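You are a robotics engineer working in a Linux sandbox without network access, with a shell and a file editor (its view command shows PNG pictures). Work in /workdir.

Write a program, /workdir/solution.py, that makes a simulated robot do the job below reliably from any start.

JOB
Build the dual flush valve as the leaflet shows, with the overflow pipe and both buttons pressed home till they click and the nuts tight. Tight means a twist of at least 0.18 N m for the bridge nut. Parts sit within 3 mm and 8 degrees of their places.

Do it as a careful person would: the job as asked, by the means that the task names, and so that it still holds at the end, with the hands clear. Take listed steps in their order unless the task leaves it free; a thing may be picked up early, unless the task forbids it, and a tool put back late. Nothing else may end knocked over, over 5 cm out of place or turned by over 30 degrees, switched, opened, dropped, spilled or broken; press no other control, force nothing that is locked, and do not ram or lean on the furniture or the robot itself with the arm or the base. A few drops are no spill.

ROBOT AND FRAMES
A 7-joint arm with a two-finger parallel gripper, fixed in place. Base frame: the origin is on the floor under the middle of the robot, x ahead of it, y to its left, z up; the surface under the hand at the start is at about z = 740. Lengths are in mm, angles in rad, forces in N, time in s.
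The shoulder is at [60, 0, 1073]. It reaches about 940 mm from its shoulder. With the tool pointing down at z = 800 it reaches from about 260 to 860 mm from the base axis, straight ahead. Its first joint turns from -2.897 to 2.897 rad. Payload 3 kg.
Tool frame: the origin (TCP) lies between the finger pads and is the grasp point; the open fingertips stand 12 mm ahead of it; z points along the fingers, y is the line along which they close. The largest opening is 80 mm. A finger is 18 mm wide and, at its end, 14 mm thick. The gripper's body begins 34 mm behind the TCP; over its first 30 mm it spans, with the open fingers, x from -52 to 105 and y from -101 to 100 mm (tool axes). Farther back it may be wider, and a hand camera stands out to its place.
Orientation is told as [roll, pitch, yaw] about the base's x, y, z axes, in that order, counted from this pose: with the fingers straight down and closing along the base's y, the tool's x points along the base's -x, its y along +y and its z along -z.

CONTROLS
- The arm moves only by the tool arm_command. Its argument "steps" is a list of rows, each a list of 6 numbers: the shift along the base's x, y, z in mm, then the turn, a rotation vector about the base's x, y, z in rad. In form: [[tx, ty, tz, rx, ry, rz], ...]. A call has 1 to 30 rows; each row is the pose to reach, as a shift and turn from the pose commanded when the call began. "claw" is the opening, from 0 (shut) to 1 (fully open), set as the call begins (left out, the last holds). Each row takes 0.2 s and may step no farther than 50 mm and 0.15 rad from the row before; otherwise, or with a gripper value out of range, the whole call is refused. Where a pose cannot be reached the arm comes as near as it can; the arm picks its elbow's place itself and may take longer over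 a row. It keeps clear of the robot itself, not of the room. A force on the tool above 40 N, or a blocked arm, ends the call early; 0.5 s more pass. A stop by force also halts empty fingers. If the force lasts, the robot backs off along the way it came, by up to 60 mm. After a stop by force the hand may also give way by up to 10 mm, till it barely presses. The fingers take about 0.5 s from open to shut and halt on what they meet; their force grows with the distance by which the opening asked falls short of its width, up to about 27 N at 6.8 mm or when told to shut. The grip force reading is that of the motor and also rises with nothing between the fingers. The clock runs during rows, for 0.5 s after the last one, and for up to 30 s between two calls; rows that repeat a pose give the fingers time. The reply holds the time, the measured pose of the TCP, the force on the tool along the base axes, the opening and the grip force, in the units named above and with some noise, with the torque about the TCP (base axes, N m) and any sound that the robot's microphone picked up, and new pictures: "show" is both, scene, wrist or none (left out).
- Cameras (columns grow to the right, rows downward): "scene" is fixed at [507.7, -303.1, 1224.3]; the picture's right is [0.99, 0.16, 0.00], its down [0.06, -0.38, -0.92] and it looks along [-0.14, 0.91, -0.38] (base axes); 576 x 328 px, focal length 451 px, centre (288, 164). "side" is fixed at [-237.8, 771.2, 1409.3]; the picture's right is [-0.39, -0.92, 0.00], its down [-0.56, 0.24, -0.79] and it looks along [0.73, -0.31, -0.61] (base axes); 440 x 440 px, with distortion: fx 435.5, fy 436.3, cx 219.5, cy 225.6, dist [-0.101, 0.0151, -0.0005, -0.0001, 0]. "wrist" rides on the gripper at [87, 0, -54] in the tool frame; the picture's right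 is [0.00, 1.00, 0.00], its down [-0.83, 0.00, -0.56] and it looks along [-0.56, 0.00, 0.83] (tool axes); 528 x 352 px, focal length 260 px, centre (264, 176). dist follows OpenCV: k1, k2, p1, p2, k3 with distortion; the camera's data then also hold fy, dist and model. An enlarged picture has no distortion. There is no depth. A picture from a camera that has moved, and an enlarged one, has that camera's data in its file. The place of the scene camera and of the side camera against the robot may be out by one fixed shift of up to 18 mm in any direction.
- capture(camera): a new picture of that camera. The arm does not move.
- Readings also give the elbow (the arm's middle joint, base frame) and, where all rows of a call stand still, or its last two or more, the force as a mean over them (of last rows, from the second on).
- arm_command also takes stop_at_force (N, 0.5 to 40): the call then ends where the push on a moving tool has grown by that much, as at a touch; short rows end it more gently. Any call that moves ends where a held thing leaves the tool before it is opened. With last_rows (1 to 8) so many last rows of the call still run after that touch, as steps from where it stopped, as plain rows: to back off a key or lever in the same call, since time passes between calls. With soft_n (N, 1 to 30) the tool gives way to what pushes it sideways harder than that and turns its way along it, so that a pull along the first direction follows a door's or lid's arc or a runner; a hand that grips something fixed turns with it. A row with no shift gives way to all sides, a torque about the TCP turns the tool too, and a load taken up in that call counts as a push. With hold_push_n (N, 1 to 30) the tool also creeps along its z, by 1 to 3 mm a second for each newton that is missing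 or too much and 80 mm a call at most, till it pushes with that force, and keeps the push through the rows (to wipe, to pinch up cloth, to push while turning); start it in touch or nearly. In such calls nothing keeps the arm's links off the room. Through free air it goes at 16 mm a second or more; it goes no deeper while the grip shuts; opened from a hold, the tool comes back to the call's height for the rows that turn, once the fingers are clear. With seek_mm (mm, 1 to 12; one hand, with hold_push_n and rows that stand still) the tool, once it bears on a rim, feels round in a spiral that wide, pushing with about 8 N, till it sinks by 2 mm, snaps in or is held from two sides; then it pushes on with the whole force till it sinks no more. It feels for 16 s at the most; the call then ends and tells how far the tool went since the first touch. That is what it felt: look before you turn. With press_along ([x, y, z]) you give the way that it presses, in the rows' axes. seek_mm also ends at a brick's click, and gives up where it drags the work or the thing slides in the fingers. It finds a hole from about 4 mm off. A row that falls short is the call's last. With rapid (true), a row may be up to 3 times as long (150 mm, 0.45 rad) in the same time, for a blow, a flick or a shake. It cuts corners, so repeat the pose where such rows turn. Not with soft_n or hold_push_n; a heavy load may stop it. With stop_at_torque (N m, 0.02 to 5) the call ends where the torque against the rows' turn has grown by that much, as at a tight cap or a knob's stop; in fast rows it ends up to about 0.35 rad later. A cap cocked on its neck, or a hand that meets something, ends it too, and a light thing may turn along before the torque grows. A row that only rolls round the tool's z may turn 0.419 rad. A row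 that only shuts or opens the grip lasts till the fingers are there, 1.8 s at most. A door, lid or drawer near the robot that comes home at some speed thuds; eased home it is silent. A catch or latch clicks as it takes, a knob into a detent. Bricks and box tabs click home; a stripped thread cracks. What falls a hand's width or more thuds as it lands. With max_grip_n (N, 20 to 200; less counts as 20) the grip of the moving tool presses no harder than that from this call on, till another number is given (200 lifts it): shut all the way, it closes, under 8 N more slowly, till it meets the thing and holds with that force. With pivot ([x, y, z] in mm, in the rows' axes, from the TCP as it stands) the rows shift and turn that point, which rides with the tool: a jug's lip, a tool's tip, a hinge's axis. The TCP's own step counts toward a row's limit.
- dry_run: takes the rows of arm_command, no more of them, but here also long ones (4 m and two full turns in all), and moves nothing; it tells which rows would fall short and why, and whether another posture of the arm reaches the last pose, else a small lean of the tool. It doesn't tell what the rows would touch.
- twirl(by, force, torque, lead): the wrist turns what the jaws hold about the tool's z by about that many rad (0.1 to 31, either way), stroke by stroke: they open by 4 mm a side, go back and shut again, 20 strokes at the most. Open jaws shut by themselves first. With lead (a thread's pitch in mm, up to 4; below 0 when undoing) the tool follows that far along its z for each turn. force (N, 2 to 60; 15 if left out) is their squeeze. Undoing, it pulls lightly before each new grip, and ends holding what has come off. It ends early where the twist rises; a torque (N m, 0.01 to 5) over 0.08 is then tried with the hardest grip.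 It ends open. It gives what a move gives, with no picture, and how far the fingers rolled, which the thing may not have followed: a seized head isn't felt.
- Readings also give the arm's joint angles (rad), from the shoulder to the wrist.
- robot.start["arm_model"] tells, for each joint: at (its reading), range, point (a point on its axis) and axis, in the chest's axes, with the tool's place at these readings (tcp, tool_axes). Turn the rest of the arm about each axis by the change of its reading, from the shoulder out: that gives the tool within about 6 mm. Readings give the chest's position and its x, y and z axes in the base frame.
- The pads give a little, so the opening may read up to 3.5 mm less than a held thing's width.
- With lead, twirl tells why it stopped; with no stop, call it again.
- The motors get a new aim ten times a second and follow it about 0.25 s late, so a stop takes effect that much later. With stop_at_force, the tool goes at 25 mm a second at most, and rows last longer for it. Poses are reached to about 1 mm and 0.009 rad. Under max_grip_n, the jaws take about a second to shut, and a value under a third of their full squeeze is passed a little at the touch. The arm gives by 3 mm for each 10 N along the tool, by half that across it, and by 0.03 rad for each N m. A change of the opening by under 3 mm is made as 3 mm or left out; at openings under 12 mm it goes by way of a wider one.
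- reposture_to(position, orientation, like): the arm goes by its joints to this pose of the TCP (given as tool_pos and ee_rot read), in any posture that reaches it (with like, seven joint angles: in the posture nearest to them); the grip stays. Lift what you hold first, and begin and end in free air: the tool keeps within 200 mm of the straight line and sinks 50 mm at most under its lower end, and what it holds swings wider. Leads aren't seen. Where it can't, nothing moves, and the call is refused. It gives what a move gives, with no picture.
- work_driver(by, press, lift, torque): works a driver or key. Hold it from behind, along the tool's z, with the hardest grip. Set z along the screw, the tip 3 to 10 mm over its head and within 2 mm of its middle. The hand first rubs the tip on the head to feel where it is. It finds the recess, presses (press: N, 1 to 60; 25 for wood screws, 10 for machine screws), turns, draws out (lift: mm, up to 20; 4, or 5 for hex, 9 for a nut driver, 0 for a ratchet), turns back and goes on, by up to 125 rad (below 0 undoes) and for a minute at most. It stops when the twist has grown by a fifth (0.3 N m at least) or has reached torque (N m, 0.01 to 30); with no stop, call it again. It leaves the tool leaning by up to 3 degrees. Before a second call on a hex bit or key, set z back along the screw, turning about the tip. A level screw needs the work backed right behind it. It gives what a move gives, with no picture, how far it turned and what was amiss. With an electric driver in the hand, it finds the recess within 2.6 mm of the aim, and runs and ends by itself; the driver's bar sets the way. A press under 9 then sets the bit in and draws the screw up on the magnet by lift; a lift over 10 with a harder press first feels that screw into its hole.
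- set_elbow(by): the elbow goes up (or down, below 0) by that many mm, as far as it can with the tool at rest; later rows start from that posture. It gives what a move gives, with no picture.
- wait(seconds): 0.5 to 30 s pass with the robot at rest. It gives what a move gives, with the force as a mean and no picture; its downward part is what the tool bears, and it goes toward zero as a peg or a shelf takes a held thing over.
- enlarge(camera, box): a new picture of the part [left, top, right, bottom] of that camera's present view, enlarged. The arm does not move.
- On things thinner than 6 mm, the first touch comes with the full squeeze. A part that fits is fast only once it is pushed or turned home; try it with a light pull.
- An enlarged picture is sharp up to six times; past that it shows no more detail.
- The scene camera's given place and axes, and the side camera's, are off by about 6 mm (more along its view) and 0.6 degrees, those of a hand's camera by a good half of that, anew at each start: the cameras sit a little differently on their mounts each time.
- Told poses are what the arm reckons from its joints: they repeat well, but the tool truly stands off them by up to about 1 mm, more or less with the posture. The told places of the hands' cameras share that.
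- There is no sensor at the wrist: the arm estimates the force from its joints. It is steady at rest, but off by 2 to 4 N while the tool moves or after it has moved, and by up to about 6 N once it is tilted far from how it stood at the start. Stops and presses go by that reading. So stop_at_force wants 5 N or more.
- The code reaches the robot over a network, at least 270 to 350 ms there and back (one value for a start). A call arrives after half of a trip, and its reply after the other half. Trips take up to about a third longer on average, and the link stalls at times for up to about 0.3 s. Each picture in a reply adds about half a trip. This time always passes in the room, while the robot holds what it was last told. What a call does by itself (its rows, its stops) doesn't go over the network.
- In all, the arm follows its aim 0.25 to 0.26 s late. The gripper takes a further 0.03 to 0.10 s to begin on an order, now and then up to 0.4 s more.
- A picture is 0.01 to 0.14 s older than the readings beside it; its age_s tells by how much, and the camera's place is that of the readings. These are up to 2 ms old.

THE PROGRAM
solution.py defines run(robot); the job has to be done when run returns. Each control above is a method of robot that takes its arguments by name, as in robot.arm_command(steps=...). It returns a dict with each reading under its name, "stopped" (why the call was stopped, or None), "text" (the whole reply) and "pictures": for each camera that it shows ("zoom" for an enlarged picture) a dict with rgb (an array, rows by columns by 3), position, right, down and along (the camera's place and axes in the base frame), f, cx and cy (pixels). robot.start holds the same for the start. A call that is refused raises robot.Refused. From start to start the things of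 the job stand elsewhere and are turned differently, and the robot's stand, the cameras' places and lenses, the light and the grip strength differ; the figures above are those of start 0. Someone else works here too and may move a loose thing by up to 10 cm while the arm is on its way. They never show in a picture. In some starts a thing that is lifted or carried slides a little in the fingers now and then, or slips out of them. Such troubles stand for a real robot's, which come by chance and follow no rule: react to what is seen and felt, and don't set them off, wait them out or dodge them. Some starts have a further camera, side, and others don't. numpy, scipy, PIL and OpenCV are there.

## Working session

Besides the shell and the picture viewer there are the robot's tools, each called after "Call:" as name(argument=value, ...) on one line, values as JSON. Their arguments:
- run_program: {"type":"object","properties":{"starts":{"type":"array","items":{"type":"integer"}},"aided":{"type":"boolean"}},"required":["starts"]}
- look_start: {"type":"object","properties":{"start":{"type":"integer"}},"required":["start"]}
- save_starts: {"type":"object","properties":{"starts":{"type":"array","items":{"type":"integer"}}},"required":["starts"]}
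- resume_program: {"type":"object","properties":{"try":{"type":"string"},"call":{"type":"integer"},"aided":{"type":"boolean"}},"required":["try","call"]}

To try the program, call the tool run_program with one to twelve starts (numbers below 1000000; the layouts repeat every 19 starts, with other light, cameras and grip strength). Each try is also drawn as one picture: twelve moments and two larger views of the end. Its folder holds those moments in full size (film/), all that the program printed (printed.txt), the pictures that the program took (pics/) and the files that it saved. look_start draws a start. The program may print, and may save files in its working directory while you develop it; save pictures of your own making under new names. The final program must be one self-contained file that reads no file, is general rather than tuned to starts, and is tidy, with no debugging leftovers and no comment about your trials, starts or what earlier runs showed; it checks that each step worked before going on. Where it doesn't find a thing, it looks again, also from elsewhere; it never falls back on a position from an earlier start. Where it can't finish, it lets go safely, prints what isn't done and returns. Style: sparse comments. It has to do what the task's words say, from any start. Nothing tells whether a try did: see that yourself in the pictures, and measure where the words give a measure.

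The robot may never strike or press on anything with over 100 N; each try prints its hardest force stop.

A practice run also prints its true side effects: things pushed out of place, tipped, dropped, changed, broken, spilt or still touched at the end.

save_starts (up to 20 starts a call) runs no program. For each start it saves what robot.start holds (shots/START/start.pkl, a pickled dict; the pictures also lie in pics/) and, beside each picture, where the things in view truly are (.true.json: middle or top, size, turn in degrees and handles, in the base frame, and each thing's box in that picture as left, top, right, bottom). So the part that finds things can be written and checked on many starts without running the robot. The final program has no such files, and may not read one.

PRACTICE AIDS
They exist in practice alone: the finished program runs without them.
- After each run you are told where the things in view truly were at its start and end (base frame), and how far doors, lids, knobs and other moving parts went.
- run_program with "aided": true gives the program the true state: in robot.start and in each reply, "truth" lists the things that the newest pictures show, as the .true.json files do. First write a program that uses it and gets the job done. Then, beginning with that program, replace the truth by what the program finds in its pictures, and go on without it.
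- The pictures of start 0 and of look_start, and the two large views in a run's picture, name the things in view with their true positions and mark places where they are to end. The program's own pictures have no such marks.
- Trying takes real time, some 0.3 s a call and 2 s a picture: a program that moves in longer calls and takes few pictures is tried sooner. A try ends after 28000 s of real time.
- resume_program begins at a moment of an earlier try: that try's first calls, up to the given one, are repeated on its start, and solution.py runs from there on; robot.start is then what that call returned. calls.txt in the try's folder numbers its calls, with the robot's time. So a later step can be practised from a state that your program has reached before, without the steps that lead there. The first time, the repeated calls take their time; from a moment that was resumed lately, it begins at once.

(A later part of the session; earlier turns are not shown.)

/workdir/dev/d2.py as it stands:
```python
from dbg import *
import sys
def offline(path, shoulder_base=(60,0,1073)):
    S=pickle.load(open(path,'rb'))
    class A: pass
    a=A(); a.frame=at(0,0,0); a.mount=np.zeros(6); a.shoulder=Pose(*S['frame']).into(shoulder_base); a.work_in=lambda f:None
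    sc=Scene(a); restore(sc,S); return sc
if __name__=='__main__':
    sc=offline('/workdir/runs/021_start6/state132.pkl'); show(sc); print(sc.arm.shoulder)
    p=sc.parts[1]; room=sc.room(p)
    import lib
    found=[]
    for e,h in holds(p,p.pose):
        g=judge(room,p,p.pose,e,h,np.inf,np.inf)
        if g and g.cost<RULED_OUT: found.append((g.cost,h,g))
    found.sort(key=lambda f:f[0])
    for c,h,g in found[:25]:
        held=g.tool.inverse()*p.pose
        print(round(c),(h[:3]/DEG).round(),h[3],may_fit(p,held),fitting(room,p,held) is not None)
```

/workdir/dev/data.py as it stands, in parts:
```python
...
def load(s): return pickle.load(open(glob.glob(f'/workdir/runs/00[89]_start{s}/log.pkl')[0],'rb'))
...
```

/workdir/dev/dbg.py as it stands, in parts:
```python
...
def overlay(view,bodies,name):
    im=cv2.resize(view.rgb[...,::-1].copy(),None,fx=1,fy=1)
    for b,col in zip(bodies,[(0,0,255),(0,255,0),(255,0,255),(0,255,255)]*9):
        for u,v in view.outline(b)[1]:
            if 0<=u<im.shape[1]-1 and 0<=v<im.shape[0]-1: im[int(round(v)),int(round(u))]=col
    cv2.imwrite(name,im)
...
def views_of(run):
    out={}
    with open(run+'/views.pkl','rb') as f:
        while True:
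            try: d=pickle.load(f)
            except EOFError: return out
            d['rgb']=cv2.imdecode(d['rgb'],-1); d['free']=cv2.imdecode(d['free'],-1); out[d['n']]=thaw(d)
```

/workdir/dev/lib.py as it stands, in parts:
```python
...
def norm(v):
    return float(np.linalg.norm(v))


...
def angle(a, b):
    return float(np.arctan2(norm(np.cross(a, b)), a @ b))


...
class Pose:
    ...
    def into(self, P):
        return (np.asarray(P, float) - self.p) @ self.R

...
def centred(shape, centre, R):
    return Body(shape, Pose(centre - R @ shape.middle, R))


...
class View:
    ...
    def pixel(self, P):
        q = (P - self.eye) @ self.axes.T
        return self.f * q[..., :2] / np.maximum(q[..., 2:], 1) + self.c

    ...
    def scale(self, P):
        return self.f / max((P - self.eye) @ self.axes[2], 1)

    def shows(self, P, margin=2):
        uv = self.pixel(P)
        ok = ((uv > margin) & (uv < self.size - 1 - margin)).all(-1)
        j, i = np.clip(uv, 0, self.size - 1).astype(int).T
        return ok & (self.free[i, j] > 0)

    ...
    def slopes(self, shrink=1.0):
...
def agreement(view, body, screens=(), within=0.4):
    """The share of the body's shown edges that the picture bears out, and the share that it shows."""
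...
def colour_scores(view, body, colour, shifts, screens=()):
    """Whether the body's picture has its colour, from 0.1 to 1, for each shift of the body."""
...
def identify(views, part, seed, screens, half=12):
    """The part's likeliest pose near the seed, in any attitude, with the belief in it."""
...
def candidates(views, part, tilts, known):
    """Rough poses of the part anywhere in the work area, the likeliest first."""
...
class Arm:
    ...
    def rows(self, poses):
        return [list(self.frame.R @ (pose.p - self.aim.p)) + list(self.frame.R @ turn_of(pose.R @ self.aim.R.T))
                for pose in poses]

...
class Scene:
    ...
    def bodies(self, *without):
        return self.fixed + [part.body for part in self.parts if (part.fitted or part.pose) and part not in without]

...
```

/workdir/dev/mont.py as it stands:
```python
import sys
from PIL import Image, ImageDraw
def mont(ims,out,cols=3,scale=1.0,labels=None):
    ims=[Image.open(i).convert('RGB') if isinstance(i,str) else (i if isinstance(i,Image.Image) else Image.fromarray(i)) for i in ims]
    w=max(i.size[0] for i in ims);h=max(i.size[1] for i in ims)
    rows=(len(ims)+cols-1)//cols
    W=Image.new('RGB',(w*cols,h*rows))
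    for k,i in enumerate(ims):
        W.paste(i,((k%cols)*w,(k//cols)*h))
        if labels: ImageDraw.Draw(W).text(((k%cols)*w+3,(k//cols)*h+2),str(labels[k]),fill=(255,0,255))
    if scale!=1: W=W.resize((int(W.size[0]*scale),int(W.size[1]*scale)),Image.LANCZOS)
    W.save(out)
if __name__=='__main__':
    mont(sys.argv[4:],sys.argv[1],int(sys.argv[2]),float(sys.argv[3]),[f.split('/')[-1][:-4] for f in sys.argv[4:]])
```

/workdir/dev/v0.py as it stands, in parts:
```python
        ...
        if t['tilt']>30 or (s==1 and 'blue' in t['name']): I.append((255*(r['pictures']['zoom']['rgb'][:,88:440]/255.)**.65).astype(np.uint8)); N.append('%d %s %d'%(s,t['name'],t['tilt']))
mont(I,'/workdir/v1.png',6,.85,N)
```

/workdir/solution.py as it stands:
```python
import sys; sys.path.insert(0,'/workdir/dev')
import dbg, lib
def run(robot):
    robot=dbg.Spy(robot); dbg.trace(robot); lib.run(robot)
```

Call:
run_program(starts=[1,3,5,12])

```text
start 1: the program ran to its end; ended at 2363 s after 1340 calls; force stops 0; side effects: none; picture: runs/025_start1/film.png
truly, at the start (base frame, mm): flush seal middle [190.0, 699.0, 761.0], turned -45.0 degrees; lift tube middle [201.0, 848.0, 756.0], turned 130.0 degrees; ballast ring middle [104.0, 650.0, 754.0], turned -76.0 degrees; large float middle [120.0, 479.0, 762.0], turned 74.0 degrees; small float middle [-9.0, 568.0, 757.0], turned -157.0 degrees; valve bridge middle [281.0, 322.0, 755.0], turned 126.0 degrees; green push rod middle [478.0, 363.0, 777.0], turned 139.0 degrees; blue push rod middle [209.0, 764.0, 768.0], turned -52.0 degrees; overflow pipe middle [48.0, 748.0, 801.0], turned -45.0 degrees; bridge nut middle [275.0, 452.0, 756.0], turned 158.0 degrees; small flush button middle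 [436.0, 551.0, 751.0], turned -35.0 degrees; bridge nut middle [61.0, 519.0, 756.0], turned -120.0 degrees; large flush button middle [514.0, 412.0, 756.0], turned -132.0 degrees; flush valve board middle [228.0, 540.0, 758.0], turned -45.0 degrees; flush valve stand middle [276.0, 587.0, 831.0], turned -45.0 degrees
truly, at the end (base frame, mm): flush seal middle [268.0, 579.0, 813.0], turned -39.0 degrees; lift tube middle [371.0, 373.0, 764.0], turned -106.0 degrees; ballast ring middle [104.0, 650.0, 754.0], turned -76.0 degrees; large float middle [119.0, 479.0, 762.0], turned 74.0 degrees; small float middle [-9.0, 568.0, 757.0], turned -157.0 degrees; valve bridge middle [282.0, 322.0, 755.0], turned 126.0 degrees; green push rod middle [478.0, 364.0, 777.0], turned 139.0 degrees; blue push rod middle [209.0, 764.0, 768.0], turned -52.0 degrees; overflow pipe middle [48.0, 748.0, 801.0], turned -45.0 degrees; bridge nut middle [275.0, 452.0, 756.0], turned 158.0 degrees; small flush button middle [436.0, 551.0, 751.0], turned -35.0 degrees; bridge nut middle [61.0, 519.0, 756.0], turned -120.0 degrees; large flush button middle [514.0, 412.0, 756.0], turned -131.0 degrees; flush valve stand middle [276.0, 587.0, 831.0], turned -45.0 degrees; flush valve board middle [228.0, 539.0, 758.0], turned -45.0 degrees; apricot towel middle [535.0, 201.0, 759.0], its own corners [[410.0, 203.0, 747.0], [543.0, 77.0, 747.0], [659.0, 211.0, 792.0], [542.0, 338.0, 747.0]], 30% lying open
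Setback: the lift tube is nowhere to be seen.
Setback: the lift tube isn't on the stand.
Setback: the lift tube is nowhere to be seen.
Stopped: the lift tube won't go home.
Not in place: lift tube, ballast ring, large float, small float, overflow pipe, valve bridge, left bridge nut, right bridge nut, green push rod, blue push rod, small button, large button.

start 3: the program ran to its end; ended at 1317 s after 759 calls; force stops 0; side effects: none; picture: runs/025_start3/film.png
truly, at the start (base frame, mm): flush seal middle [472.0, 628.0, 761.0], turned -45.0 degrees; lift tube middle [535.0, 385.0, 789.0], turned 50.0 degrees; ballast ring middle [307.0, 499.0, 754.0], turned 170.0 degrees; large float middle [329.0, 573.0, 762.0], turned 51.0 degrees; small float middle [418.0, 713.0, 759.0], turned 32.0 degrees; valve bridge middle [590.0, 276.0, 755.0], turned 138.0 degrees; green push rod middle [386.0, 417.0, 777.0], turned -101.0 degrees; blue push rod middle [663.0, 284.0, 777.0], turned -169.0 degrees; overflow pipe middle [331.0, 677.0, 801.0], turned -45.0 degrees; bridge nut middle [746.0, 422.0, 756.0], turned -178.0 degrees; small flush button middle [342.0, 447.0, 756.0], turned 72.0 degrees; bridge nut middle [407.0, 511.0, 756.0], turned 115.0 degrees; large flush button middle [745.0, 337.0, 756.0], turned 169.0 degrees
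truly, at the end (base frame, mm): flush seal middle [550.0, 508.0, 781.0], turned -38.0 degrees; lift tube middle [550.0, 508.0, 824.0], turned 74.0 degrees; ballast ring middle [549.0, 509.0, 794.0], turned 171.0 degrees; large float middle [549.0, 509.0, 813.0], turned 57.0 degrees; small float middle [550.0, 509.0, 836.0], turned 68.0 degrees; valve bridge middle [550.0, 508.0, 890.0], turned 134.0 degrees; green push rod middle [537.0, 520.0, 898.0], turned -96.0 degrees; blue push rod middle [562.0, 497.0, 898.0], turned -133.0 degrees; overflow pipe middle [587.0, 544.0, 818.0], turned -88.0 degrees; bridge nut middle [589.0, 468.0, 903.0], turned 97.0 degrees; small flush button middle [537.0, 520.0, 925.0], turned 77.0 degrees; bridge nut middle [510.0, 548.0, 903.0], turned 135.0 degrees; large flush button middle [562.0, 497.0, 925.0], turned -174.0 degrees; flush valve stand middle [558.0, 516.0, 831.0], turned -45.0 degrees; flush valve board middle [512.0, 469.0, 758.0], turned -45.0 degrees; flush valve leaflet middle [689.0, 744.0, 873.0], turned -39.0 degrees
The valve is built.

start 5: the program ran to its end; ended at 1414 s after 747 calls; force stops 0; side effects: none; picture: runs/025_start5/film.png
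truly, at the start (base frame, mm): flush seal middle [472.0, 557.0, 761.0], turned -45.0 degrees; lift tube middle [396.0, 591.0, 789.0], turned -171.0 degrees; ballast ring middle [267.0, 480.0, 754.0], turned 148.0 degrees; large float middle [393.0, 321.0, 762.0], turned -104.0 degrees; small float middle [321.0, 382.0, 757.0], turned -88.0 degrees; valve bridge middle [578.0, 197.0, 755.0], turned -45.0 degrees; green push rod middle [542.0, 623.0, 748.0], turned 142.0 degrees; blue push rod middle [745.0, 216.0, 777.0], turned -168.0 degrees; overflow pipe middle [331.0, 607.0, 801.0], turned -45.0 degrees; bridge nut middle [585.0, 281.0, 756.0], turned -45.0 degrees; small flush button middle [448.0, 493.0, 756.0], turned 106.0 degrees; bridge nut middle [644.0, 330.0, 756.0], turned -120.0 degrees; large flush button middle [769.0, 265.0, 756.0], turned -126.0 degrees
truly, at the end (base frame, mm): flush seal middle [550.0, 437.0, 781.0], turned -80.0 degrees; lift tube middle [550.0, 437.0, 824.0], turned 60.0 degrees; ballast ring middle [550.0, 437.0, 794.0], turned 147.0 degrees; large float middle [549.0, 437.0, 813.0], turned -99.0 degrees; small float middle [549.0, 437.0, 836.0], turned 161.0 degrees; valve bridge middle [550.0, 438.0, 890.0], turned -45.0 degrees; green push rod middle [539.0, 450.0, 898.0], turned 171.0 degrees; blue push rod middle [563.0, 426.0, 898.0], turned -162.0 degrees; overflow pipe middle [587.0, 474.0, 818.0], turned -88.0 degrees; bridge nut middle [510.0, 476.0, 903.0], turned 31.0 degrees; small flush button middle [539.0, 450.0, 925.0], turned 75.0 degrees; bridge nut middle [590.0, 397.0, 903.0], turned 12.0 degrees; large flush button middle [563.0, 426.0, 925.0], turned -96.0 degrees; flush valve stand middle [558.0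, 445.0, 831.0], turned -45.0 degrees; flush valve board middle [511.0, 398.0, 758.0], turned -45.0 degrees; flush valve leaflet middle [698.0, 655.0, 873.0], turned -58.0 degrees
The valve is built.

start 12: the program ran to its end; ended at 1391 s after 769 calls; force stops 0; side effects: none; picture: runs/025_start12/film.png
truly, at the start (base frame, mm): flush seal middle [366.0, 663.0, 761.0], turned -45.0 degrees; lift tube middle [296.0, 697.0, 789.0], turned 52.0 degrees; ballast ring middle [89.0, 614.0, 753.0], turned 105.0 degrees; large float middle [202.0, 602.0, 762.0], turned -56.0 degrees; small float middle [240.0, 474.0, 759.0], turned -152.0 degrees; valve bridge middle [472.0, 303.0, 755.0], turned -45.0 degrees; green push rod middle [655.0, 464.0, 768.0], turned -37.0 degrees; blue push rod middle [346.0, 612.0, 777.0], turned 70.0 degrees; overflow pipe middle [225.0, 713.0, 801.0], turned -45.0 degrees; bridge nut middle [391.0, 309.0, 752.0], turned -42.0 degrees; small flush button middle [564.0, 375.0, 756.0], turned 130.0 degrees; bridge nut middle [342.0, 490.0, 756.0], turned 45.0 degrees; large flush button middle [407.0, 433.0, 756.0], turned -5.0 degrees; flush valve board middle [405.0, 504.0, 758.0], turned -45.0 degrees; flush valve stand middle [453.0, 552.0, 831.0], turned -45.0 degrees; apricot towel middle [711.0, 166.0, 759.0], its own corners [[587.0, 168.0, 747.0], [720.0, 42.0, 747.0], [836.0, 176.0, 792.0], [718.0, 303.0, 747.0]], 30% lying open
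truly, at the end (base frame, mm): flush seal middle [444.0, 544.0, 781.0], turned -37.0 degrees; lift tube middle [444.0, 543.0, 824.0], turned 27.0 degrees; ballast ring middle [444.0, 543.0, 794.0], turned -37.0 degrees; large float middle [444.0, 544.0, 813.0], turned -67.0 degrees; small float middle [444.0, 544.0, 836.0], turned -150.0 degrees; valve bridge middle [445.0, 544.0, 890.0], turned -46.0 degrees; green push rod middle [433.0, 556.0, 898.0], turned -12.0 degrees; blue push rod middle [456.0, 532.0, 898.0], turned 64.0 degrees; overflow pipe middle [481.0, 580.0, 818.0], turned -102.0 degrees; bridge nut middle [484.0, 504.0, 903.0], turned 37.0 degrees; small flush button middle [433.0, 556.0, 925.0], turned 138.0 degrees; bridge nut middle [404.0, 583.0, 903.0], turned 85.0 degrees; large flush button middle [456.0, 532.0, 925.0], turned 13.0 degrees; flush valve stand middle [453.0, 552.0, 831.0], turned -45.0 degrees; flush valve board middle [405.0, 505.0, 758.0], turned -45.0 degrees; flush valve leaflet middle [622.0, 742.0, 873.0], turned -33.0 degrees
The valve is built.
```

```bash
cd /workdir/runs; for d in 025_*; do echo $d; tail -2 $d/log.txt; stat -c '%y' $d/solution.py $d/log.txt; done
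```

```text
025_start1
Stopped: the lift tube won't go home.
Not in place: lift tube, ballast ring, large float, small float, overflow pipe, valve bridge, left bridge nut, right bridge nut, green push rod, blue push rod, small button, large button.
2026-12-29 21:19:43.215761053 +0000
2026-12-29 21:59:39.845177813 +0000
025_start12
  guide 0.83 [-0.55  1.08  1.19] tilt 0
The valve is built.
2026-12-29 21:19:43.388689753 +0000
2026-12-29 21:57:10.325457957 +0000
025_start3
  guide 0.79 [-0.63  1.01  0.96] tilt 1
The valve is built.
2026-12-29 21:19:41.521469924 +0000
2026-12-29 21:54:09.841451360 +0000
025_start5
  guide 0.77 [-0.71  1.39  0.85] tilt 0
The valve is built.
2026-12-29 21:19:43.305735388 +0000
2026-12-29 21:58:01.001459809 +0000
```

```bash
cd /workdir/runs; cut -c1-200 025_start1/log.txt | head -70
```

```text
jig [267.14 578.51 749.01] [ 0.84  3.6  -3.72 -0.   -0.   -0.  ]
== survey  #14 t22 real21
  missing ['small button'] tilted [('lift tube', 97), ('small float', 21)]
== bring flush seal #148 t247 real244
  again flush seal (array([-139.8,   30.2,   12.2]), 0)
  take lean0 pitch0 cost26 w66 True
  held 0.68 [ 0.21 -0.05 -0.12] [-0.02  0.    0.  ]
  held 0.62 [0.1  0.06 2.45] [-0. -0.  0.]
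  stand [0.65] [ 0.27 -0.19] -0.002
  push 30 True [-0.36  1.24 -0.11] [0.78 0.5  7.2 ]
  push 36 True [-0.57  1.05  0.02] [ 1.06 -1.48  9.1 ]
== secure flush seal #190 t302 real343
  stand [0.63 0.69] [-0.   -0.15] 0.001
  guide 0.55 [-0.05  0.77 32.95] tilt 0
  stand [0.62 0.7  0.68] [-0.06 -0.07] 0.001
  guide 0.58 [-0.28  0.53 31.96] tilt 1
== bring lift tube #203 t318 real359
  again lift tube (array([-237.6,  143.3,    6.3]), 97)
  take lean23 pitch114 cost227 w32 False
  held 0.48 [-0.61 -2.08 -1.88] [-0. -0. -0.]
== set_down  #218 t344 real387
== bring lift tube #225 t378 real463
  again lift tube (array([222.3, -73.5,  15.1]), 98)
  take lean5 pitch102 cost175 w36 False
  held 0.65 [ 0.17  0.29 -1.22] [-0.   -0.    0.02]
== set_down  #240 t403 real490
== bring lift tube #246 t425 real533
  again lift tube None
== survey  #252 t435 real542
  stand [0.72 0.61 0.46 0.55 0.58 0.66] [ 0.1  -0.38] -0.001
  again large button (array([292. ,  57.2,   7.3]), 0)
  missing ['lift tube', 'small button'] tilted [('small float', 21)]
== survey  #360 t614 real689
  stand [0.72 0.67 0.65 0.65 0.66 0.  ] [-0.14 -0.35] 0.001
  missing ['small button'] tilted [('lift tube', 98), ('small float', 21)]
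  again lift tube (array([217.9, -70.6,  14.7]), 98)
  take lean43 pitch56 cost109 w36 False
  held 0.70 [ 0.63 -0.2  -0.72] [-0.    0.    0.01]
== set_down  #475 t798 real824
== bring lift tube #481 t818 real854
  again lift tube (array([217.8, -71.2,  15.9]), 97)
  take lean4 pitch96 cost174 w34 False
  held 0.54 [0.07 0.05 0.42] [-0.    0.   -0.02]
== set_down  #497 t847 real877
== bring lift tube #504 t870 real911
  again lift tube (array([-261.3, -131.6,   15.6]), 98)
  take lean2 pitch97 cost172 w36 False
  held 0.71 [-0.01 -0.99  0.39] [0. 0. 0.]
== set_down  #519 t897 real935
== bring lift tube #526 t926 real983
  again lift tube (array([218.9, -73. ,  14.8]), 99)
  take lean43 pitch56 cost108 w36 False
  held 0.73 [ 0.   -0.08 -0.03] [-0. -0.  0.]
== set_down  #541 t956 real1007
== bring lift tube #547 t977 real1041
  again lift tube (array([218.2, -71.3,  16.1]), 98)
  take lean1 pitch98 cost174 w34 False
  held 0.73 [ 0.07 -0.26  1.73] [-0.    0.   -0.01]
== set_down  #561 t1003 real1064
== bring lift tube #567 t1027 real1102
  again lift tube (array([218.3, -71.2,  14.5]), 98)
  take lean43 pitch56 cost109 w36 False
  held 0.50 [ 1.   -0.35 -1.14] [-0.01  0.    0.01]
== set_down  #583 t1057 real1126
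== bring lift tube #589 t1078 real1157
  again lift tube (array([218. , -70.8,  16.6]), 97)
  take lean2 pitch97 cost174 w34 False
  held 0.69 [0.05 0.27 1.56] [-0.   -0.   -0.01]
== set_down  #604 t1105 real1181
== bring lift tube #610 t1126 real1213
```

```bash
cd /workdir/runs; cut -c1-150 025_start5/log.txt | grep -v '^  again' | head -175
```

```text
jig [550.63 437.09 749.24] [-4.29 -0.71  5.84  0.    0.    0.  ]
== survey  #14 t23 real21
  missing [] tilted [('small float', 23), ('green push rod', 90)]
== bring flush seal #82 t116 real125
  take lean0 pitch0 cost27 w66 True
  held 0.77 [ 0.24 -0.11 -0.45] [-0.03  0.    0.  ]
  held 0.72 [-0.04  0.08  0.15] [ 0.01  0.   -0.  ]
  stand [0.82] [ 0.08 -0.45] -0.003
  push 30 True [-0.22  0.71  0.38] [ 2.62 -1.77 14.9 ]
  push 36 True [-0.33  1.43 -0.61] [ 1.2  -0.92 15.5 ]
== secure flush seal #125 t183 real234
  stand [0.75 0.76] [-0.07  0.05] -0.001
  guide 0.68 [-0.41  0.5  32.14] tilt 1
== bring lift tube #132 t190 real242
  take lean0 pitch0 cost20 w36 True
  held 0.84 [-0.07 -0.73  0.17] [0. 0. 0.]
  held 0.70 [-0.04  0.59 -0.42] [ 0.   -0.01 -0.  ]
  stand [0.68] [-0.16 -0.1 ] 0.003
  push 7 True [ 0.06 -0.09 -0.47] [-1.41 -2.12  1.2 ]
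  push 33 False [0.04 0.79 1.81] [ 1.13 -4.95 34.3 ]
== secure lift tube #189 t266 real408
  stand [0.8  0.77] [-0.17  0.21] 0.000
  guide 0.79 [-0.6   0.2   0.53] tilt 0
== bring ballast ring #197 t276 real419
  take lean0 pitch0 cost27 w52 True
  held 0.68 [-0.01 -0.3  -0.14] [0. 0. 0.]
  held 0.72 [0.02 0.26 0.25] [-0. -0. -0.]
  stand [0.74] [-0.14 -0.01] -0.003
  push 7 True [-0.52  0.61 -0.25] [ 0.   -1.56  0.1 ]
  push 7 True [-0.03 -0.06 -0.5 ] [-0.14 -0.85  1.2 ]
== secure ballast ring #241 t336 real495
  stand [0.75 0.83] [-0.21 -0.09] -0.001
  guide 0.65 [-0.35  0.36  1.56] tilt 1
== bring large float #248 t343 real503
  take lean0 pitch0 cost24 w64 True
  held 0.68 [ 0.05 -0.47  0.36] [-0.  0.  0.]
  held 0.73 [-0.04  0.67 -0.03] [ 0. -0. -0.]
  stand [0.75] [-0.2  -0.04] -0.005
  push 7 True [-0.25 -0.01 -0.26] [ 0.85 -2.4   1.3 ]
  push 7 True [0.27 0.42 0.39] [-0.49 -2.47  0.5 ]
== secure large float #292 t401 real570
  stand [0.77 0.77] [-0.19  0.06] -0.001
  guide 0.68 [0.54 0.   0.66] tilt 0
== bring small float #300 t409 real578
  take lean12 pitch10 cost43 w56 True
  held 0.71 [ 0.17 -0.06 -0.08] [-0.01 -0.    0.  ]
  held 0.71 [0.13 0.62 0.49] [-0.  0.  0.]
  stand [0.63] [0.04 0.18] -0.003
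  push 7 False [-0.    0.58  8.82] [ 0.64 -3.75 10.9 ]
  #328 arm_command {'hold_push_n': 7, 'seek_mm': 3, 'press_along': [np.float64(0.0), np.float64(0.0), np.float64(-1.0)]} F [-0.1, -1.7, 2.6] T [0.02, 
  seek [-0.38 -0.51 96.26]
  push 7 False [-0.    0.42  0.73] [ 0.42 -3.39 10.2 ]
== secure small float #336 t474 real688
  stand [0.81 0.75] [-0.13  0.1 ] 0.000
  guide 0.75 [-0.71  0.27  1.68] tilt 1
== bring overflow pipe #343 t482 real695
  take lean0 pitch0 cost19 w38 True
  held 0.69 [-0.84  0.41  0.01] [ 0.01 -0.    0.  ]
  held 0.68 [ 0.1  -0.69 -0.18] [-0.  0. -0.]
  stand [0.86] [-0.13  0.2 ] 0.001
  push 7 True [ 0.01  0.17 -0.1 ] [ 0.42 -0.99  1.3 ]
  #376 arm_command {} F [-6.4, -7.4, 23.1] T [0.01, -0.1, 0.0] w 23.8 34.3 ['heard: snap']
  push 27 True [-0.06  0.31  2.82] [ 0.71 -9.76 23.1 ]
== secure overflow pipe #380 t532 real763
  stand [0.79 0.77] [-0.27  0.16] -0.000
  guide 0.73 [-0.02 -0.19 -0.35] tilt 0
== bring valve bridge #389 t542 real771
  take lean0 pitch0 cost24 w46 True
  held 0.79 [ 0.05 -0.46  0.09] [-0. -0. -0.]
  held 0.87 [-0.    0.13  0.05] [ 0. -0.  0.]
  stand [0.81] [-0.04  0.73] -0.001
  push 7 True [0.15 0.04 0.07] [ 0.35 -1.48 -0.2 ]
  push 7 True [0.23 0.73 0.22] [-0.07 -0.64  1.7 ]
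== secure valve bridge #427 t596 real817
  stand [0.8  0.78] [-0.32  0.31] 0.001
  guide 0.79 [0.77 0.85 0.44] tilt 0
== bring left bridge nut #435 t604 real826
  take lean0 pitch0 cost20 w41 True
  held 0.79 [ 0.26 -0.01 -0.5 ] [-0.02  0.    0.  ]
  held 0.92 [ 0.09 -0.09  0.57] [-0.01 -0.    0.  ]
  stand [0.75] [0.05 0.27] 0.002
  push 7 True [ 0.03 -0.13  0.49] [ 0.35 -1.91  2.2 ]
== secure left bridge nut #465 t651 real869
  stand [0.88 0.78] [-0.25  0.28] 0.002
  guide 0.69 [ 0.05 -0.11  7.65] tilt 0
== tighten left bridge nut #472 t659 real876
  stand [0.73] [-0.08  0.32] 0.001
  twirl 20 0.27 False [-56.32  -0.16 164.36]
  twirl 20 0.27 False [-56.6   -0.3  161.46]
  #481 twirl {'by': 6, 'force': 15, 'torque': 0.27, 'lead': 2.0} F [-1.0, -0.1, 0.9] T [-0.13, -0.18, 0.04] w 41.8 0.1 ['mean force: [-1.06, -0.18, 0.
  twirl 6 0.27 True [-56.39  -0.09 161.06]
  twirl 0.5 0.27 False [-56.03  -0.16 161.06]
== secure left bridge nut #483 t834 real1267
  stand [0.84 0.78] [-0.4   0.15] 0.006
  guide 0.76 [ 0.03 -0.17  0.14] tilt 0
== bring right bridge nut #490 t844 real1275
  take lean0 pitch0 cost26 w41 True
  held 0.77 [ 0.27 -0.16 -0.55] [-0.02 -0.    0.  ]
  held 0.80 [ 0.17 -0.13  0.49] [-0.01 -0.    0.  ]
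  stand [0.67] [-0.41  0.15] 0.009
  push 7 True [0.72 0.07 0.2 ] [ 2.69 -1.27  2.3 ]
== secure right bridge nut #519 t891 real1330
  stand [0.77 0.84] [-0.44  0.16] 0.008
  guide 0.69 [-0.01 -0.05  7.52] tilt 0
== tighten right bridge nut #527 t900 real1340
  stand [0.67] [-0.37  0.03] 0.008
  twirl 20 0.27 False [ 55.69  -0.01 163.56]
  twirl 20 0.27 False [ 56.75  -1.07 159.06]
  #536 twirl {'by': 6, 'force': 15, 'torque': 0.27, 'lead': 2.0} F [-1.9, -1.0, 0.5] T [0.03, -0.32, 0.07] w 41.8 0.1 ['mean force: [-1.94, -0.96, 0.5
  twirl 6 0.27 True [ 55.9   -0.51 159.56]
  #537 twirl {'by': 0.5, 'force': 15, 'torque': 0.27, 'lead': 2.0} F [-1.7, -0.5, 0.7] T [-0.06, -0.24, 0.05] w 41.8 0.1 ['mean force: [-1.76, -0.52, 
  twirl 0.5 0.27 True [ 55.9   -0.36 159.56]
== secure right bridge nut #538 t1086 real1762
  stand [0.74 0.86] [-0.11 -0.25] 0.003
  guide 0.70 [ 0.11  0.01 -0.16] tilt 1
== bring green push rod #546 t1094 real1770
  take lean8 pitch98 cost107 w30 False
  held 0.85 [ 0.01  0.13 -0.48] [0.   0.   0.01]
== set_down  #562 t1124 real1793
  #566 arm_command {'stop_at_force': 6} F [-2.2, -2.1, 4.9] T [-0.02, -0.06, 0.13] w 14.6 33.4 ['stopped in row 11']
== bring green push rod #569 t1166 real1862
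  take lean40 pitch50 cost47 w30 True
  held 0.81 [-0.    0.16 -0.04] [ 0. -0. -0.]
  held 0.78 [ 0.7  -0.48 -0.34] [-0.01 -0.    0.01]
  stand [0.46] [-0.53 -0.43] 0.004
  push 7 True [-0.22 -0.13 -0.02] [-0.5   1.34  1.6 ]
  push 7 False [-0.06 -0.01  0.7 ] [-2.55  0.99  8.8 ]
== secure green push rod #610 t1228 real1957
  stand [0.83 0.77] [ 0.1  -0.28] 0.002
  guide 0.71 [-0.01  1.24  0.24] tilt 0
== bring blue push rod #619 t1240 real1971
  take lean0 pitch0 cost20 w30 True
  held 0.73 [-0.61 -0.04 -0.51] [ 0.01 -0.01  0.  ]
  held 0.60 [-0.06  0.6   0.39] [ 0.   -0.01  0.  ]
  stand [0.6] [-0.   -0.28] -0.000
  push 7 True [-0.07  0.07  0.14] [-0.92 -0.21  1.1 ]
  push 7 False [ 0.1  -0.1   0.93] [-0.14 -4.1   8.2 ]
== secure blue push rod #657 t1292 real2081
  stand [0.78 0.78] [-0.08 -0.31] 0.002
  guide 0.73 [-0.73  1.53  0.42] tilt 0
== bring small button #665 t1300 real2091
  take lean10 pitch10 cost45 w36 True
  held 0.81 [-0.2  -0.29  0.07] [ 0.01 -0.    0.  ]
  held 0.90 [0.09 0.36 0.53] [-0.01 -0.   -0.  ]
  stand [0.84] [-0.06 -0.38] 0.003
  push 7 True [-0.13 -0.1  -0.41] [-0.71  0.57  2.2 ]
  #693 arm_command {} F [-2.4, -1.5, 19.1] T [-0.16, -0.16, 0.09] w 20.4 33.9 ['heard: snap']
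  push 27 True [-0.01  0.44  3.59] [-0.64 -2.76 19.1 ]
== secure small button #697 t1348 real2186
  stand [0.84 0.77] [-0.1  -0.26] 0.002
  guide 0.76 [-0.02  1.49  0.79] tilt 1
== bring large button #706 t1358 real2197
  take lean0 pitch0 cost22 w44 True
  held 0.96 [ 0.06 -0.01 -0.11] [-0.  0.  0.]
  held 0.82 [ 0.04 -0.03  0.31] [-0. -0.  0.]
  stand [0.84] [-0.07 -0.38] -0.000
  push 7 True [ 0.55 -0.12 -0.52] [-0.85 -0.14  0.9 ]
  #735 arm_command {} F [-1.3, -3.4, 17.3] T [-0.22, -0.03, 0.14] w 28.8 33.7 ['heard: snap']
  push 27 True [-0.66  0.92  3.49] [ 1.49 -3.32 17.3 ]
== secure large button #739 t1404 real2285
  stand [0.82 0.82] [-0.08 -0.32] 0.002
  guide 0.77 [-0.71  1.39  0.85] tilt 0
The valve is built.
```

```bash
cd /workdir/dev; tail -32 ../runs/025_start1/log.txt | cut -c1-130; cat > d3.py <<'EOF'
from d2 import *
run='/workdir/runs/025_start1'
V=views_of(run); sc=offline(run+'/state148.pkl'); S=pickle.load(open(run+'/state148.pkl','rb')); J=Pose(*S['frame'])
c=J.into([436,551,751]); print(c)
pan=[v for n,v in V.items() if v.size[0]>600 and n<148]; print([n for n in V if n<148])
p=sc.parts[11]; known=sc.bodies()
for tilts in (0,),(35,90):
    for s,seed in candidates(pan,p,tilts,known):
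        sc_,b=identify(pan,p,seed,known); print(tilts,round(s,2),seed.centre,round(sc_,2),b.centre,round(angle(b.pose.axis,Z)/DEG))
ims=[]
for n,v in V.items():
    if n<148 and n>14 and v.shows(c[None],20)[0]:
        u,w=v.pixel(c).astype(int); r=int(28*v.scale(c)); im=cv2.copyMakeBorder(v.rgb,r,r,r,r,0)[w:w+2*r,u:u+2*r]
        im=cv2.resize(im[...,::-1],(200,200),interpolation=cv2.INTER_CUBIC); cv2.putText(im,str(n),(2,14),0,.5,(0,0,255)); ims.append(im)
ims+=[0*ims[0]]*(-len(ims)%6); cv2.imwrite('/workdir/v1.png',np.vstack([np.hstack(ims[i:i+6]) for i in range(0,len(ims),6)]))
EOF
python3 d3.py
```

```text
== secure lift tube #946 t1696 real1707
  stand [0.61 0.69] [-0.13 -0.25] 0.001
  guide 0.14 [ 1.24 -4.79 63.44] tilt 2
  stand [0.59 0.68 0.68] [-0.12 -0.3 ] 0.000
  guide 0.10 [ 1.75 -4.78 63.45] tilt 2
  stand [0.6  0.67 0.69 0.6 ] [ 0.03 -0.27] 0.001
  guide 0.09 [-0.42  0.78 13.27] tilt 1
Setback: the lift tube isn't on the stand.
== survey  #964 t1724 real1729
  stand [0.74 0.56 0.47 0.58 0.62 0.69] [ 0.01 -0.27] 0.002
  missing ['small button'] tilted [('lift tube', 98), ('small float', 21)]
== bring lift tube #1063 t1885 real1856
  again lift tube (array([217.9, -71.8,  14.4]), 98)
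  take lean43 pitch56 cost108 w36 False
  held 0.74 [ 0.28  0.19 -0.33] [-0.    0.    0.01]
== set_down  #1078 t1914 real1885
== bring lift tube #1085 t1935 real1927
  again lift tube (array([217.9, -70.2,  15.7]), 98)
  take lean1 pitch98 cost174 w34 False
  held 0.40 [ 0.03 -0.43  0.64] [-0.  0. -0.]
== set_down  #1100 t1962 real1960
== bring lift tube #1106 t1986 real2010
  again lift tube None
== survey  #1112 t1996 real2020
  stand [0.73 0.61 0.47 0.49 0.62 0.65] [ 0.02 -0.24] -0.001
  missing ['lift tube', 'small button'] tilted [('small float', 21)]
== survey  #1222 t2174 real2205
  stand [0.66 0.69 0.68 0.68 0.65 0.  ] [-0.   -0.33] 0.000
  missing ['lift tube', 'small button'] tilted [('small float', 21)]
Setback: the lift tube is nowhere to be seen.
Stopped: the lift tube won't go home.
Not in place: lift tube, ballast ring, large float, small float, overflow pipe, valve bridge, left bridge nut, right bridge nut, g
[138.84  99.97   1.99]
[2, 4, 6, 8, 10, 12, 14, 21, 28, 36, 44, 52, 60, 63, 65, 69, 71, 75, 78, 81, 84, 88, 90, 92, 95, 98, 101, 105, 108, 112, 114, 117, 119, 122, 124, 128, 130, 133, 136, 140, 142, 145]
(0,) 0.54 [136.7 101.7  -2. ] 0.3 [137.41  96.98   4.17] 83
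(0,) 0.4 [149.9  45.2  35. ] 0.2 [158.42  47.82  37.87] 83
(0,) 0.4 [303.3   4.8   7. ] 0.19 [301.89   3.13  10.5 ] 80
(0,) 0.39 [-176.7   88.5    7. ] 0.2 [-184.16   89.81   10.33] 87
(35, 90) 0.58 [173.4   58.4   37.99] 0.3 [187.22  58.76  27.27] 86
(35, 90) 0.58 [-136.7    88.5     9.99] 0.29 [-148.75   92.2     9.43] 92
(35, 90) 0.57 [-103.3    88.5     9.99] 0.24 [-102.27   92.21    7.99] 87
(35, 90) 0.56 [-206.8    88.5     9.99] 0.27 [-215.27   92.35    8.04] 86
```

View /workdir/v1.png

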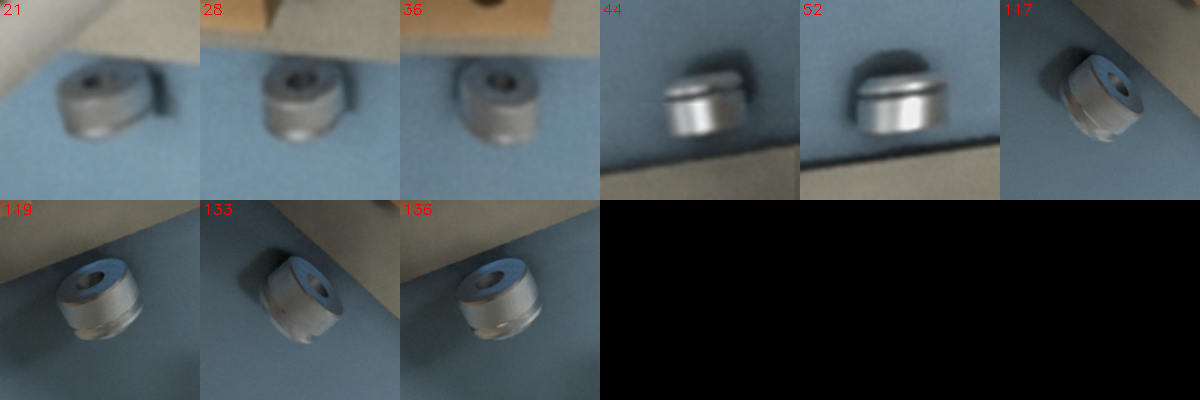

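```bash
cd /workdir/dev; cat > d4.py <<'EOF'
from d2 import *
run='/workdir/runs/025_start1'
V=views_of(run)
def test(ns,k,c,state,tag):
    sc=offline(run+'/state%d.pkl'%state); p=sc.parts[k]; vs=[V[n] for n in ns]; known=sc.bodies(p)
    seed=centred(p.shape,vec(*c),np.eye(3))
    s,b=identify(vs,p,seed,known); print(tag,round(s,2),b.centre,b.pose.axis,[ (np.round(agreement(v,b,known),2), colour_scores(v,b,p.colour,np.zeros((1,3)),known).round(2)) for v in vs])
    for i,v in enumerate(vs): overlay(v,[b],'/tmp/o%s%d.png'%(tag,i))
    return vs,p,known
vs,p,known=test((117,119),11,(137.4,97,4),148,'a')
print([n for n in V if 240<n<254 or 1100<n<1114])
test([n for n in V if 246<n<=252],1,(218,-71,15),246,'b')
test([n for n in V if 1106<n<=1112],1,(218,-71,15),1106,'c')
EOF
python3 d4.py; python3 mont.py /workdir/v1.png 3 0.9 /tmp/oa0.png /tmp/ob0.png /tmp/oc0.png /tmp/oa1.png /tmp/ob1.png /tmp/oc1.png
```

```text
a 0.44 [139.04  99.03   1.08] [-0.01 -0.99 -0.17] [(array([0.47, 1.  ]), array([1.], dtype=float32)), (array([0.5, 1. ]), array([1.], dtype=float32))]
[250, 252, 1109, 1112]
b 0.53 [217.73 -70.57  14.37] [-0.85 -0.5  -0.15] [(array([0.71, 1.  ]), array([1.], dtype=float32)), (array([0.46, 1.  ]), array([1.], dtype=float32))]
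c 0.48 [217.74 -71.81  14.89] [-0.85 -0.51 -0.12] [(array([0.57, 1.  ]), array([1.], dtype=float32)), (array([0.5, 1. ]), array([1.], dtype=float32))]
```

View /workdir/v1.png

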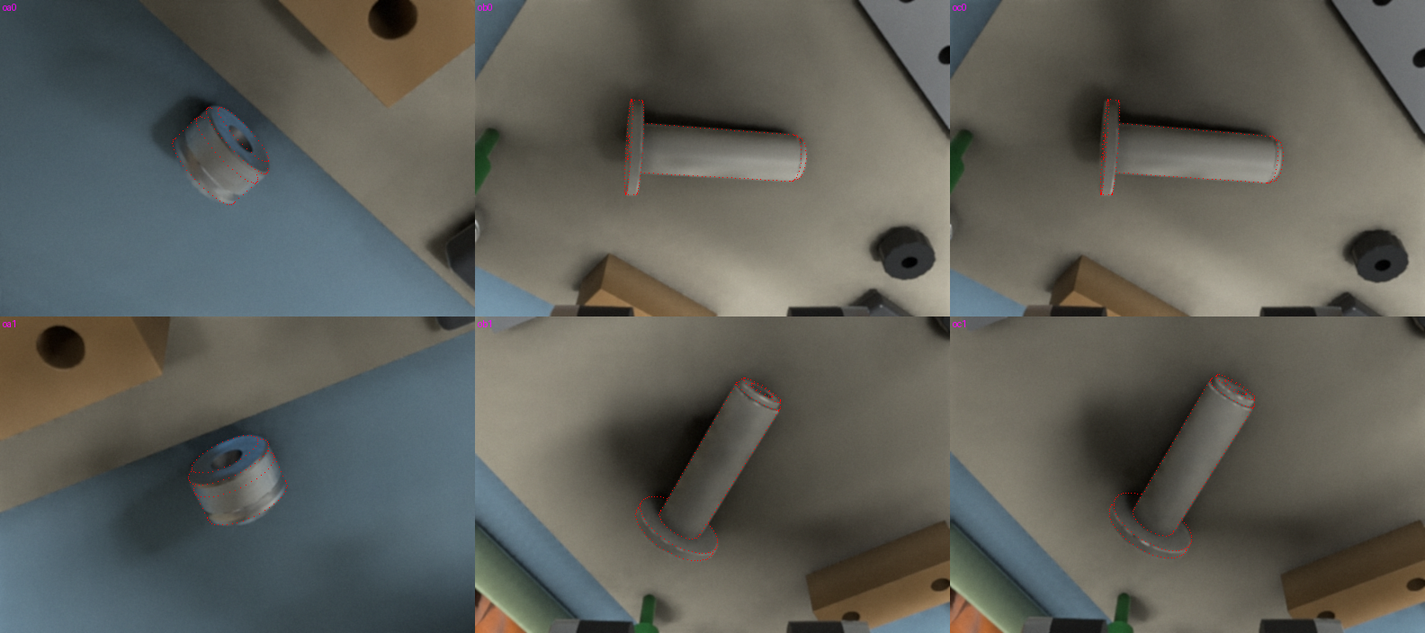

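```bash
cd /workdir/dev; cat > d5.py <<'EOF'
from d2 import *
for s in 1,3,5,12:
    V=views_of('/workdir/runs/025_start%d'%s); rows=[]
    for n,v in list(V.items())[::3]:
        gx,gy=v.slopes(); m=np.linalg.norm(gx,axis=2); rows.append((v.f,np.median(m),np.percentile(m,30),v.rgb.mean()))
    R=np.array(rows)
    for lo,hi in (0,300),(300,530),(530,900),(900,2000):
        r=R[(R[:,0]>lo)&(R[:,0]<=hi)]
        if len(r): print(s,lo,len(r),np.percentile(r[:,1],[5,50,95]),np.percentile(r[:,2],[5,50,95]),np.percentile(r[:,3],[5,50,95]).round())
EOF
python3 d5.py; grep -h 'again\|missing' ../runs/025_start3/log.txt ../runs/025_start12/log.txt | grep -v ', 0)$'; grep -h 'held\|guide' ../runs/025_start{3,5,12}/log.txt | awk '{print $1,$2}' | sort | awk '{a[$1]=a[$1]" "$2} END{for(k in a) print k,substr(a[k],1,60)}'; grep -c seek ../runs/025_start*/log.txt; grep -h twirl ../runs/025_start{3,12}/log.txt | grep -v '#'
```

```text
1 0 6 [0.76 0.87 1.25] [0.46 0.5  0.64] [ 76. 109. 123.]
1 300 27 [0.66 0.79 0.85] [0.42 0.47 0.5 ] [ 84. 102. 121.]
1 530 33 [0.64 0.7  0.83] [0.41 0.44 0.49] [ 82.  93. 119.]
1 900 41 [0.49 0.57 0.67] [0.34 0.38 0.43] [ 84.  94. 119.]
3 0 8 [1.07 1.4  1.53] [0.69 0.82 0.88] [ 85. 132. 143.]
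3 300 19 [0.93 1.13 1.36] [0.63 0.71 0.81] [ 80. 128. 146.]
3 530 26 [0.84 1.09 1.25] [0.58 0.7  0.76] [ 85. 102. 137.]
3 900 7 [0.86 0.99 1.18] [0.59 0.66 0.73] [ 90.  98. 125.]
5 0 8 [0.85 1.04 1.27] [0.52 0.6  0.71] [ 85. 116. 136.]
5 300 24 [0.76 0.97 1.2 ] [0.49 0.58 0.65] [ 83. 124. 136.]
5 530 19 [0.63 0.85 1.12] [0.43 0.53 0.64] [ 77. 104. 128.]
5 900 6 [0.65 0.73 0.92] [0.44 0.47 0.56] [ 88.  99. 129.]
12 0 7 [0.74 0.92 1.02] [0.41 0.5  0.54] [104. 111. 125.]
12 300 17 [0.62 0.79 0.85] [0.38 0.44 0.47] [ 80. 108. 124.]
12 530 25 [0.47 0.65 0.84] [0.31 0.38 0.46] [ 66.  92. 117.]
12 900 9 [0.44 0.54 0.69] [0.29 0.34 0.39] [ 74.  83. 120.]
  missing [] tilted []
  #365 arm_command {'hold_push_n': 7, 'seek_mm': 3, 'press_along': [np.float64(0.0), np.float64(0.0), np.float64(-1.0)]} F [1.2, -1.6, 1.6] T [0.07, 0.03, 0.06] w 41.4 26.8 ['mean force: [0.12, -2.32, 5.9]', 'the tool went since the first touch: [-1.6, 0.1, -35.1]', 'stopped in row 3: it sank and bears again, or is held from two sides; the commanded pose is now the measured one']
  #499 arm_command {'hold_push_n': 7, 'seek_mm': 3, 'press_along': [np.float64(0.0), np.float64(0.0), np.float64(-1.0)]} F [-0.4, 1.3, 1.0] T [0.04, -0.04, -0.03] w 27.2 27.0 ['mean force: [-0.48, -1.16, 7.04]', 'the tool went since the first touch: [-0.6, 0.3, 0.0]', 'stopped in row 3: it sank and bears again, or is held from two sides; the commanded pose is now the measured one']
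  missing [] tilted [('ballast ring', 23), ('right bridge nut', 42)]
  again ballast ring (array([-300.5, -200.5,    3.9]), 23)
  #387 arm_command {'hold_push_n': 7, 'seek_mm': 3, 'press_along': [np.float64(0.0), np.float64(0.0), np.float64(-1.0)]} F [1.2, 0.8, 2.0] T [-0.02, 0.14, -0.03] w 23.0 35.8 ['mean force: [1.15, -0.39, 6.58]', 'the tool went since the first touch: [2.0, 3.0, -14.4]', 'stopped in row 3: it sank and bears again, or is held from two sides; the commanded pose is now the measured one']
  again right bridge nut (array([ 127.7, -202.9,    3.2]), 40)
#499  arm_command
#328  arm_command
#365  arm_command
guide  0.60 0.62 0.63 0.65 0.65 0.67 0.68 0.68 0.68 0.68 0.69 0.69
#387  arm_command
held  0.56 0.57 0.60 0.61 0.64 0.64 0.64 0.67 0.67 0.67 0.67 0.67
../runs/025_start1/log.txt:0
../runs/025_start12/log.txt:2
../runs/025_start3/log.txt:4
../runs/025_start5/log.txt:2
  twirl 20 0.27 False [-56.26   1.38 164.92]
  twirl 20 0.27 False [-56.68   0.96 161.22]
  twirl 6 0.27 True [-57.11   1.1  161.22]
  twirl 0.5 0.27 False [-56.96   1.53 161.22]
  twirl 20 0.27 False [ 55.74  -0.42 163.72]
  twirl 20 0.27 True [ 55.6   -0.42 159.82]
  twirl 0.5 0.27 True [ 54.96  -0.49 159.92]
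  twirl 20 0.27 False [-56.5    0.98 165.19]
  twirl 20 0.27 False [-56.22   0.84 161.29]
  twirl 6 0.27 True [-56.43   1.05 160.69]
  twirl 0.5 0.27 True [-56.72   1.2  160.79]
  twirl 20 0.27 False [ 55.93   1.11 164.59]
  twirl 20 0.27 False [ 55.5    1.67 160.59]
  twirl 6 0.27 True [ 55.29   1.18 160.29]
  twirl 0.5 0.27 True [ 54.94   0.96 160.39]
```

```bash
cd /workdir/runs; grep -A14 'bring overflow' 025_start12/log.txt | cut -c1-140; grep -B7 -A8 '#499' 025_start3/log.txt | cut -c1-140;  grep -B6 -A5 '#365' 025_start3/log.txt | cut -c1-140; grep -h 'guide' 025_start{3,12}/log.txt | awk '{printf "%s | ", $0}' | sed 's/  guide//g;s/tilt//g'
```

```text
== bring overflow pipe #359 t504 real703
  again overflow pipe (array([-275.1,  -34.3,   52.7]), 0)
  take lean0 pitch0 cost19 w38 True
  held 0.67 [-0.26  0.25 -0.78] [ 0.  0. -0.]
  held 0.57 [-0.7  -0.41 -0.03] [0.01 0.   0.  ]
  stand [0.66] [-0.56  1.21] -0.001
  push 7 False [ 0.06 -0.05 11.39] [-0.35 -0.92  8.4 ]
  #387 arm_command {'hold_push_n': 7, 'seek_mm': 3, 'press_along': [np.float64(0.0), np.float64(0.0), np.float64(-1.0)]} F [1.2, 0.8, 2.0] T
  seek [ -1.27  57.19 105.69]
  #392 arm_command {} F [-6.2, -10.0, 24.8] T [0.08, 0.16, -0.03] w 23.0 35.8 ['heard: snap']
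  push 27 True [ 0.64 -0.35  3.96] [  2.7  -11.45  24.8 ]
== secure overflow pipe #396 t560 real795
  stand [0.76 0.71] [0.07 0.64] 0.003
  guide 0.70 [ 0.44 -0.3   0.92] tilt 0
== bring valve bridge #405 t571 real804
== bring left bridge nut #474 t622 real854
  again left bridge nut (array([-103.5,  -98. ,    7.4]), 0)
  take lean0 pitch0 cost21 w41 True
  held 0.94 [ 0.24 -0.58  0.1 ] [-0.02  0.    0.  ]
  held 0.91 [ 0.1   0.44 -0.71] [-0.01  0.    0.  ]
  stand [0.86] [0.03 1.27] -0.002
  push 7 False [ 0.42  0.01 10.63] [ 1.46 -4.89 11.  ]
  #499 arm_command {'hold_push_n': 7, 'seek_mm': 3, 'press_along': [np.float64(0.0), np.float64(0.0), np.float64(-1.0)]} F [-0.4, 1.3, 1.0] 
  seek [-56.12   1.1  169.82]
== secure left bridge nut #502 t674 real956
  stand [0.81 0.77] [-0.78  0.55] -0.007
  guide 0.68 [0.07 0.03 7.87] tilt 0
== tighten left bridge nut #509 t681 real964
  stand [0.65] [-0.65  0.67] -0.010
  twirl 20 0.27 False [-56.26   1.38 164.92]
  twirl 20 0.27 False [-56.68   0.96 161.22]
  again small float (array([-238.6,   53.9,   10.1]), 0)
  take lean5 pitch5 cost35 w56 True
  held 0.67 [ 0.15 -0.33 -0.76] [-0.01 -0.    0.  ]
  held 0.71 [0.07 0.09 0.67] [ 0. -0.  0.]
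  stand [0.73] [0.5  1.01] -0.000
  push 7 False [0.25 0.49 9.65] [ 2.04 -1.78 12.8 ]
  #365 arm_command {'hold_push_n': 7, 'seek_mm': 3, 'press_along': [np.float64(0.0), np.float64(0.0), np.float64(-1.0)]} F [1.2, -1.6, 1.6] 
  seek [-0.18  0.69 91.82]
  push 7 False [0.14 0.42 1.62] [ 2.11 -1.99 11.1 ]
== secure small float #372 t495 real712
  stand [0.75 0.74] [0.17 0.35] -0.000
  guide 0.68 [-0.84  0.8   1.97] tilt 1
 0.65 [-0.01  0.51 33.9 ]  1 |  0.74 [ 0.56 -0.03  0.53]  0 |  0.63 [-0.02 -0.01  0.78]  0 |  0.69 [0.6  0.06 1.82]  1 |  0.68 [-0.84  0.8   1.97]  1 |  0.69 [-0.1  -0.62  0.16]  0 |  0.79 [-0.21  1.06  0.67]  0 |  0.68 [0.07 0.03 7.87]  0 |  0.67 [0.15 0.02 0.72]  0 |  0.69 [-0.11  0.01  7.77]  0 |  0.69 [-0.04  0.02  0.18]  1 |  0.60 [-0.73  0.07  0.66]  0 |  0.69 [-0.21  0.52  0.81]  0 |  0.77 [-0.36  0.27  1.32]  0 |  0.79 [-0.63  1.01  0.96]  1 |  0.69 [-0.14  0.27 31.65]  1 |  0.80 [-0.04 -0.12  0.83]  0 |  0.62 [ 0.57 -0.61  1.89]  0 |  0.69 [-0.03 -0.11  1.88]  1 |  0.72 [0.09 0.29 2.51]  1 |  0.70 [ 0.44 -0.3   0.92]  0 |  0.80 [-0.13  0.35  1.16]  0 |  0.73 [-0.41  0.52  8.41]  0 |  0.76 [-0.24  0.19  0.74]  0 |  0.69 [-0.28  0.35  8.05]  0 |  0.69 [-0.15  0.34  0.67]  0 |  0.74 [-0.06  1.54  0.75]  0 |  0.74 [0.39 0.4  1.18]  0 |  0.78 [0.19 1.4  1.73]  0 |  0.83 [-0.55  1.08  1.19]  0 | 
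```

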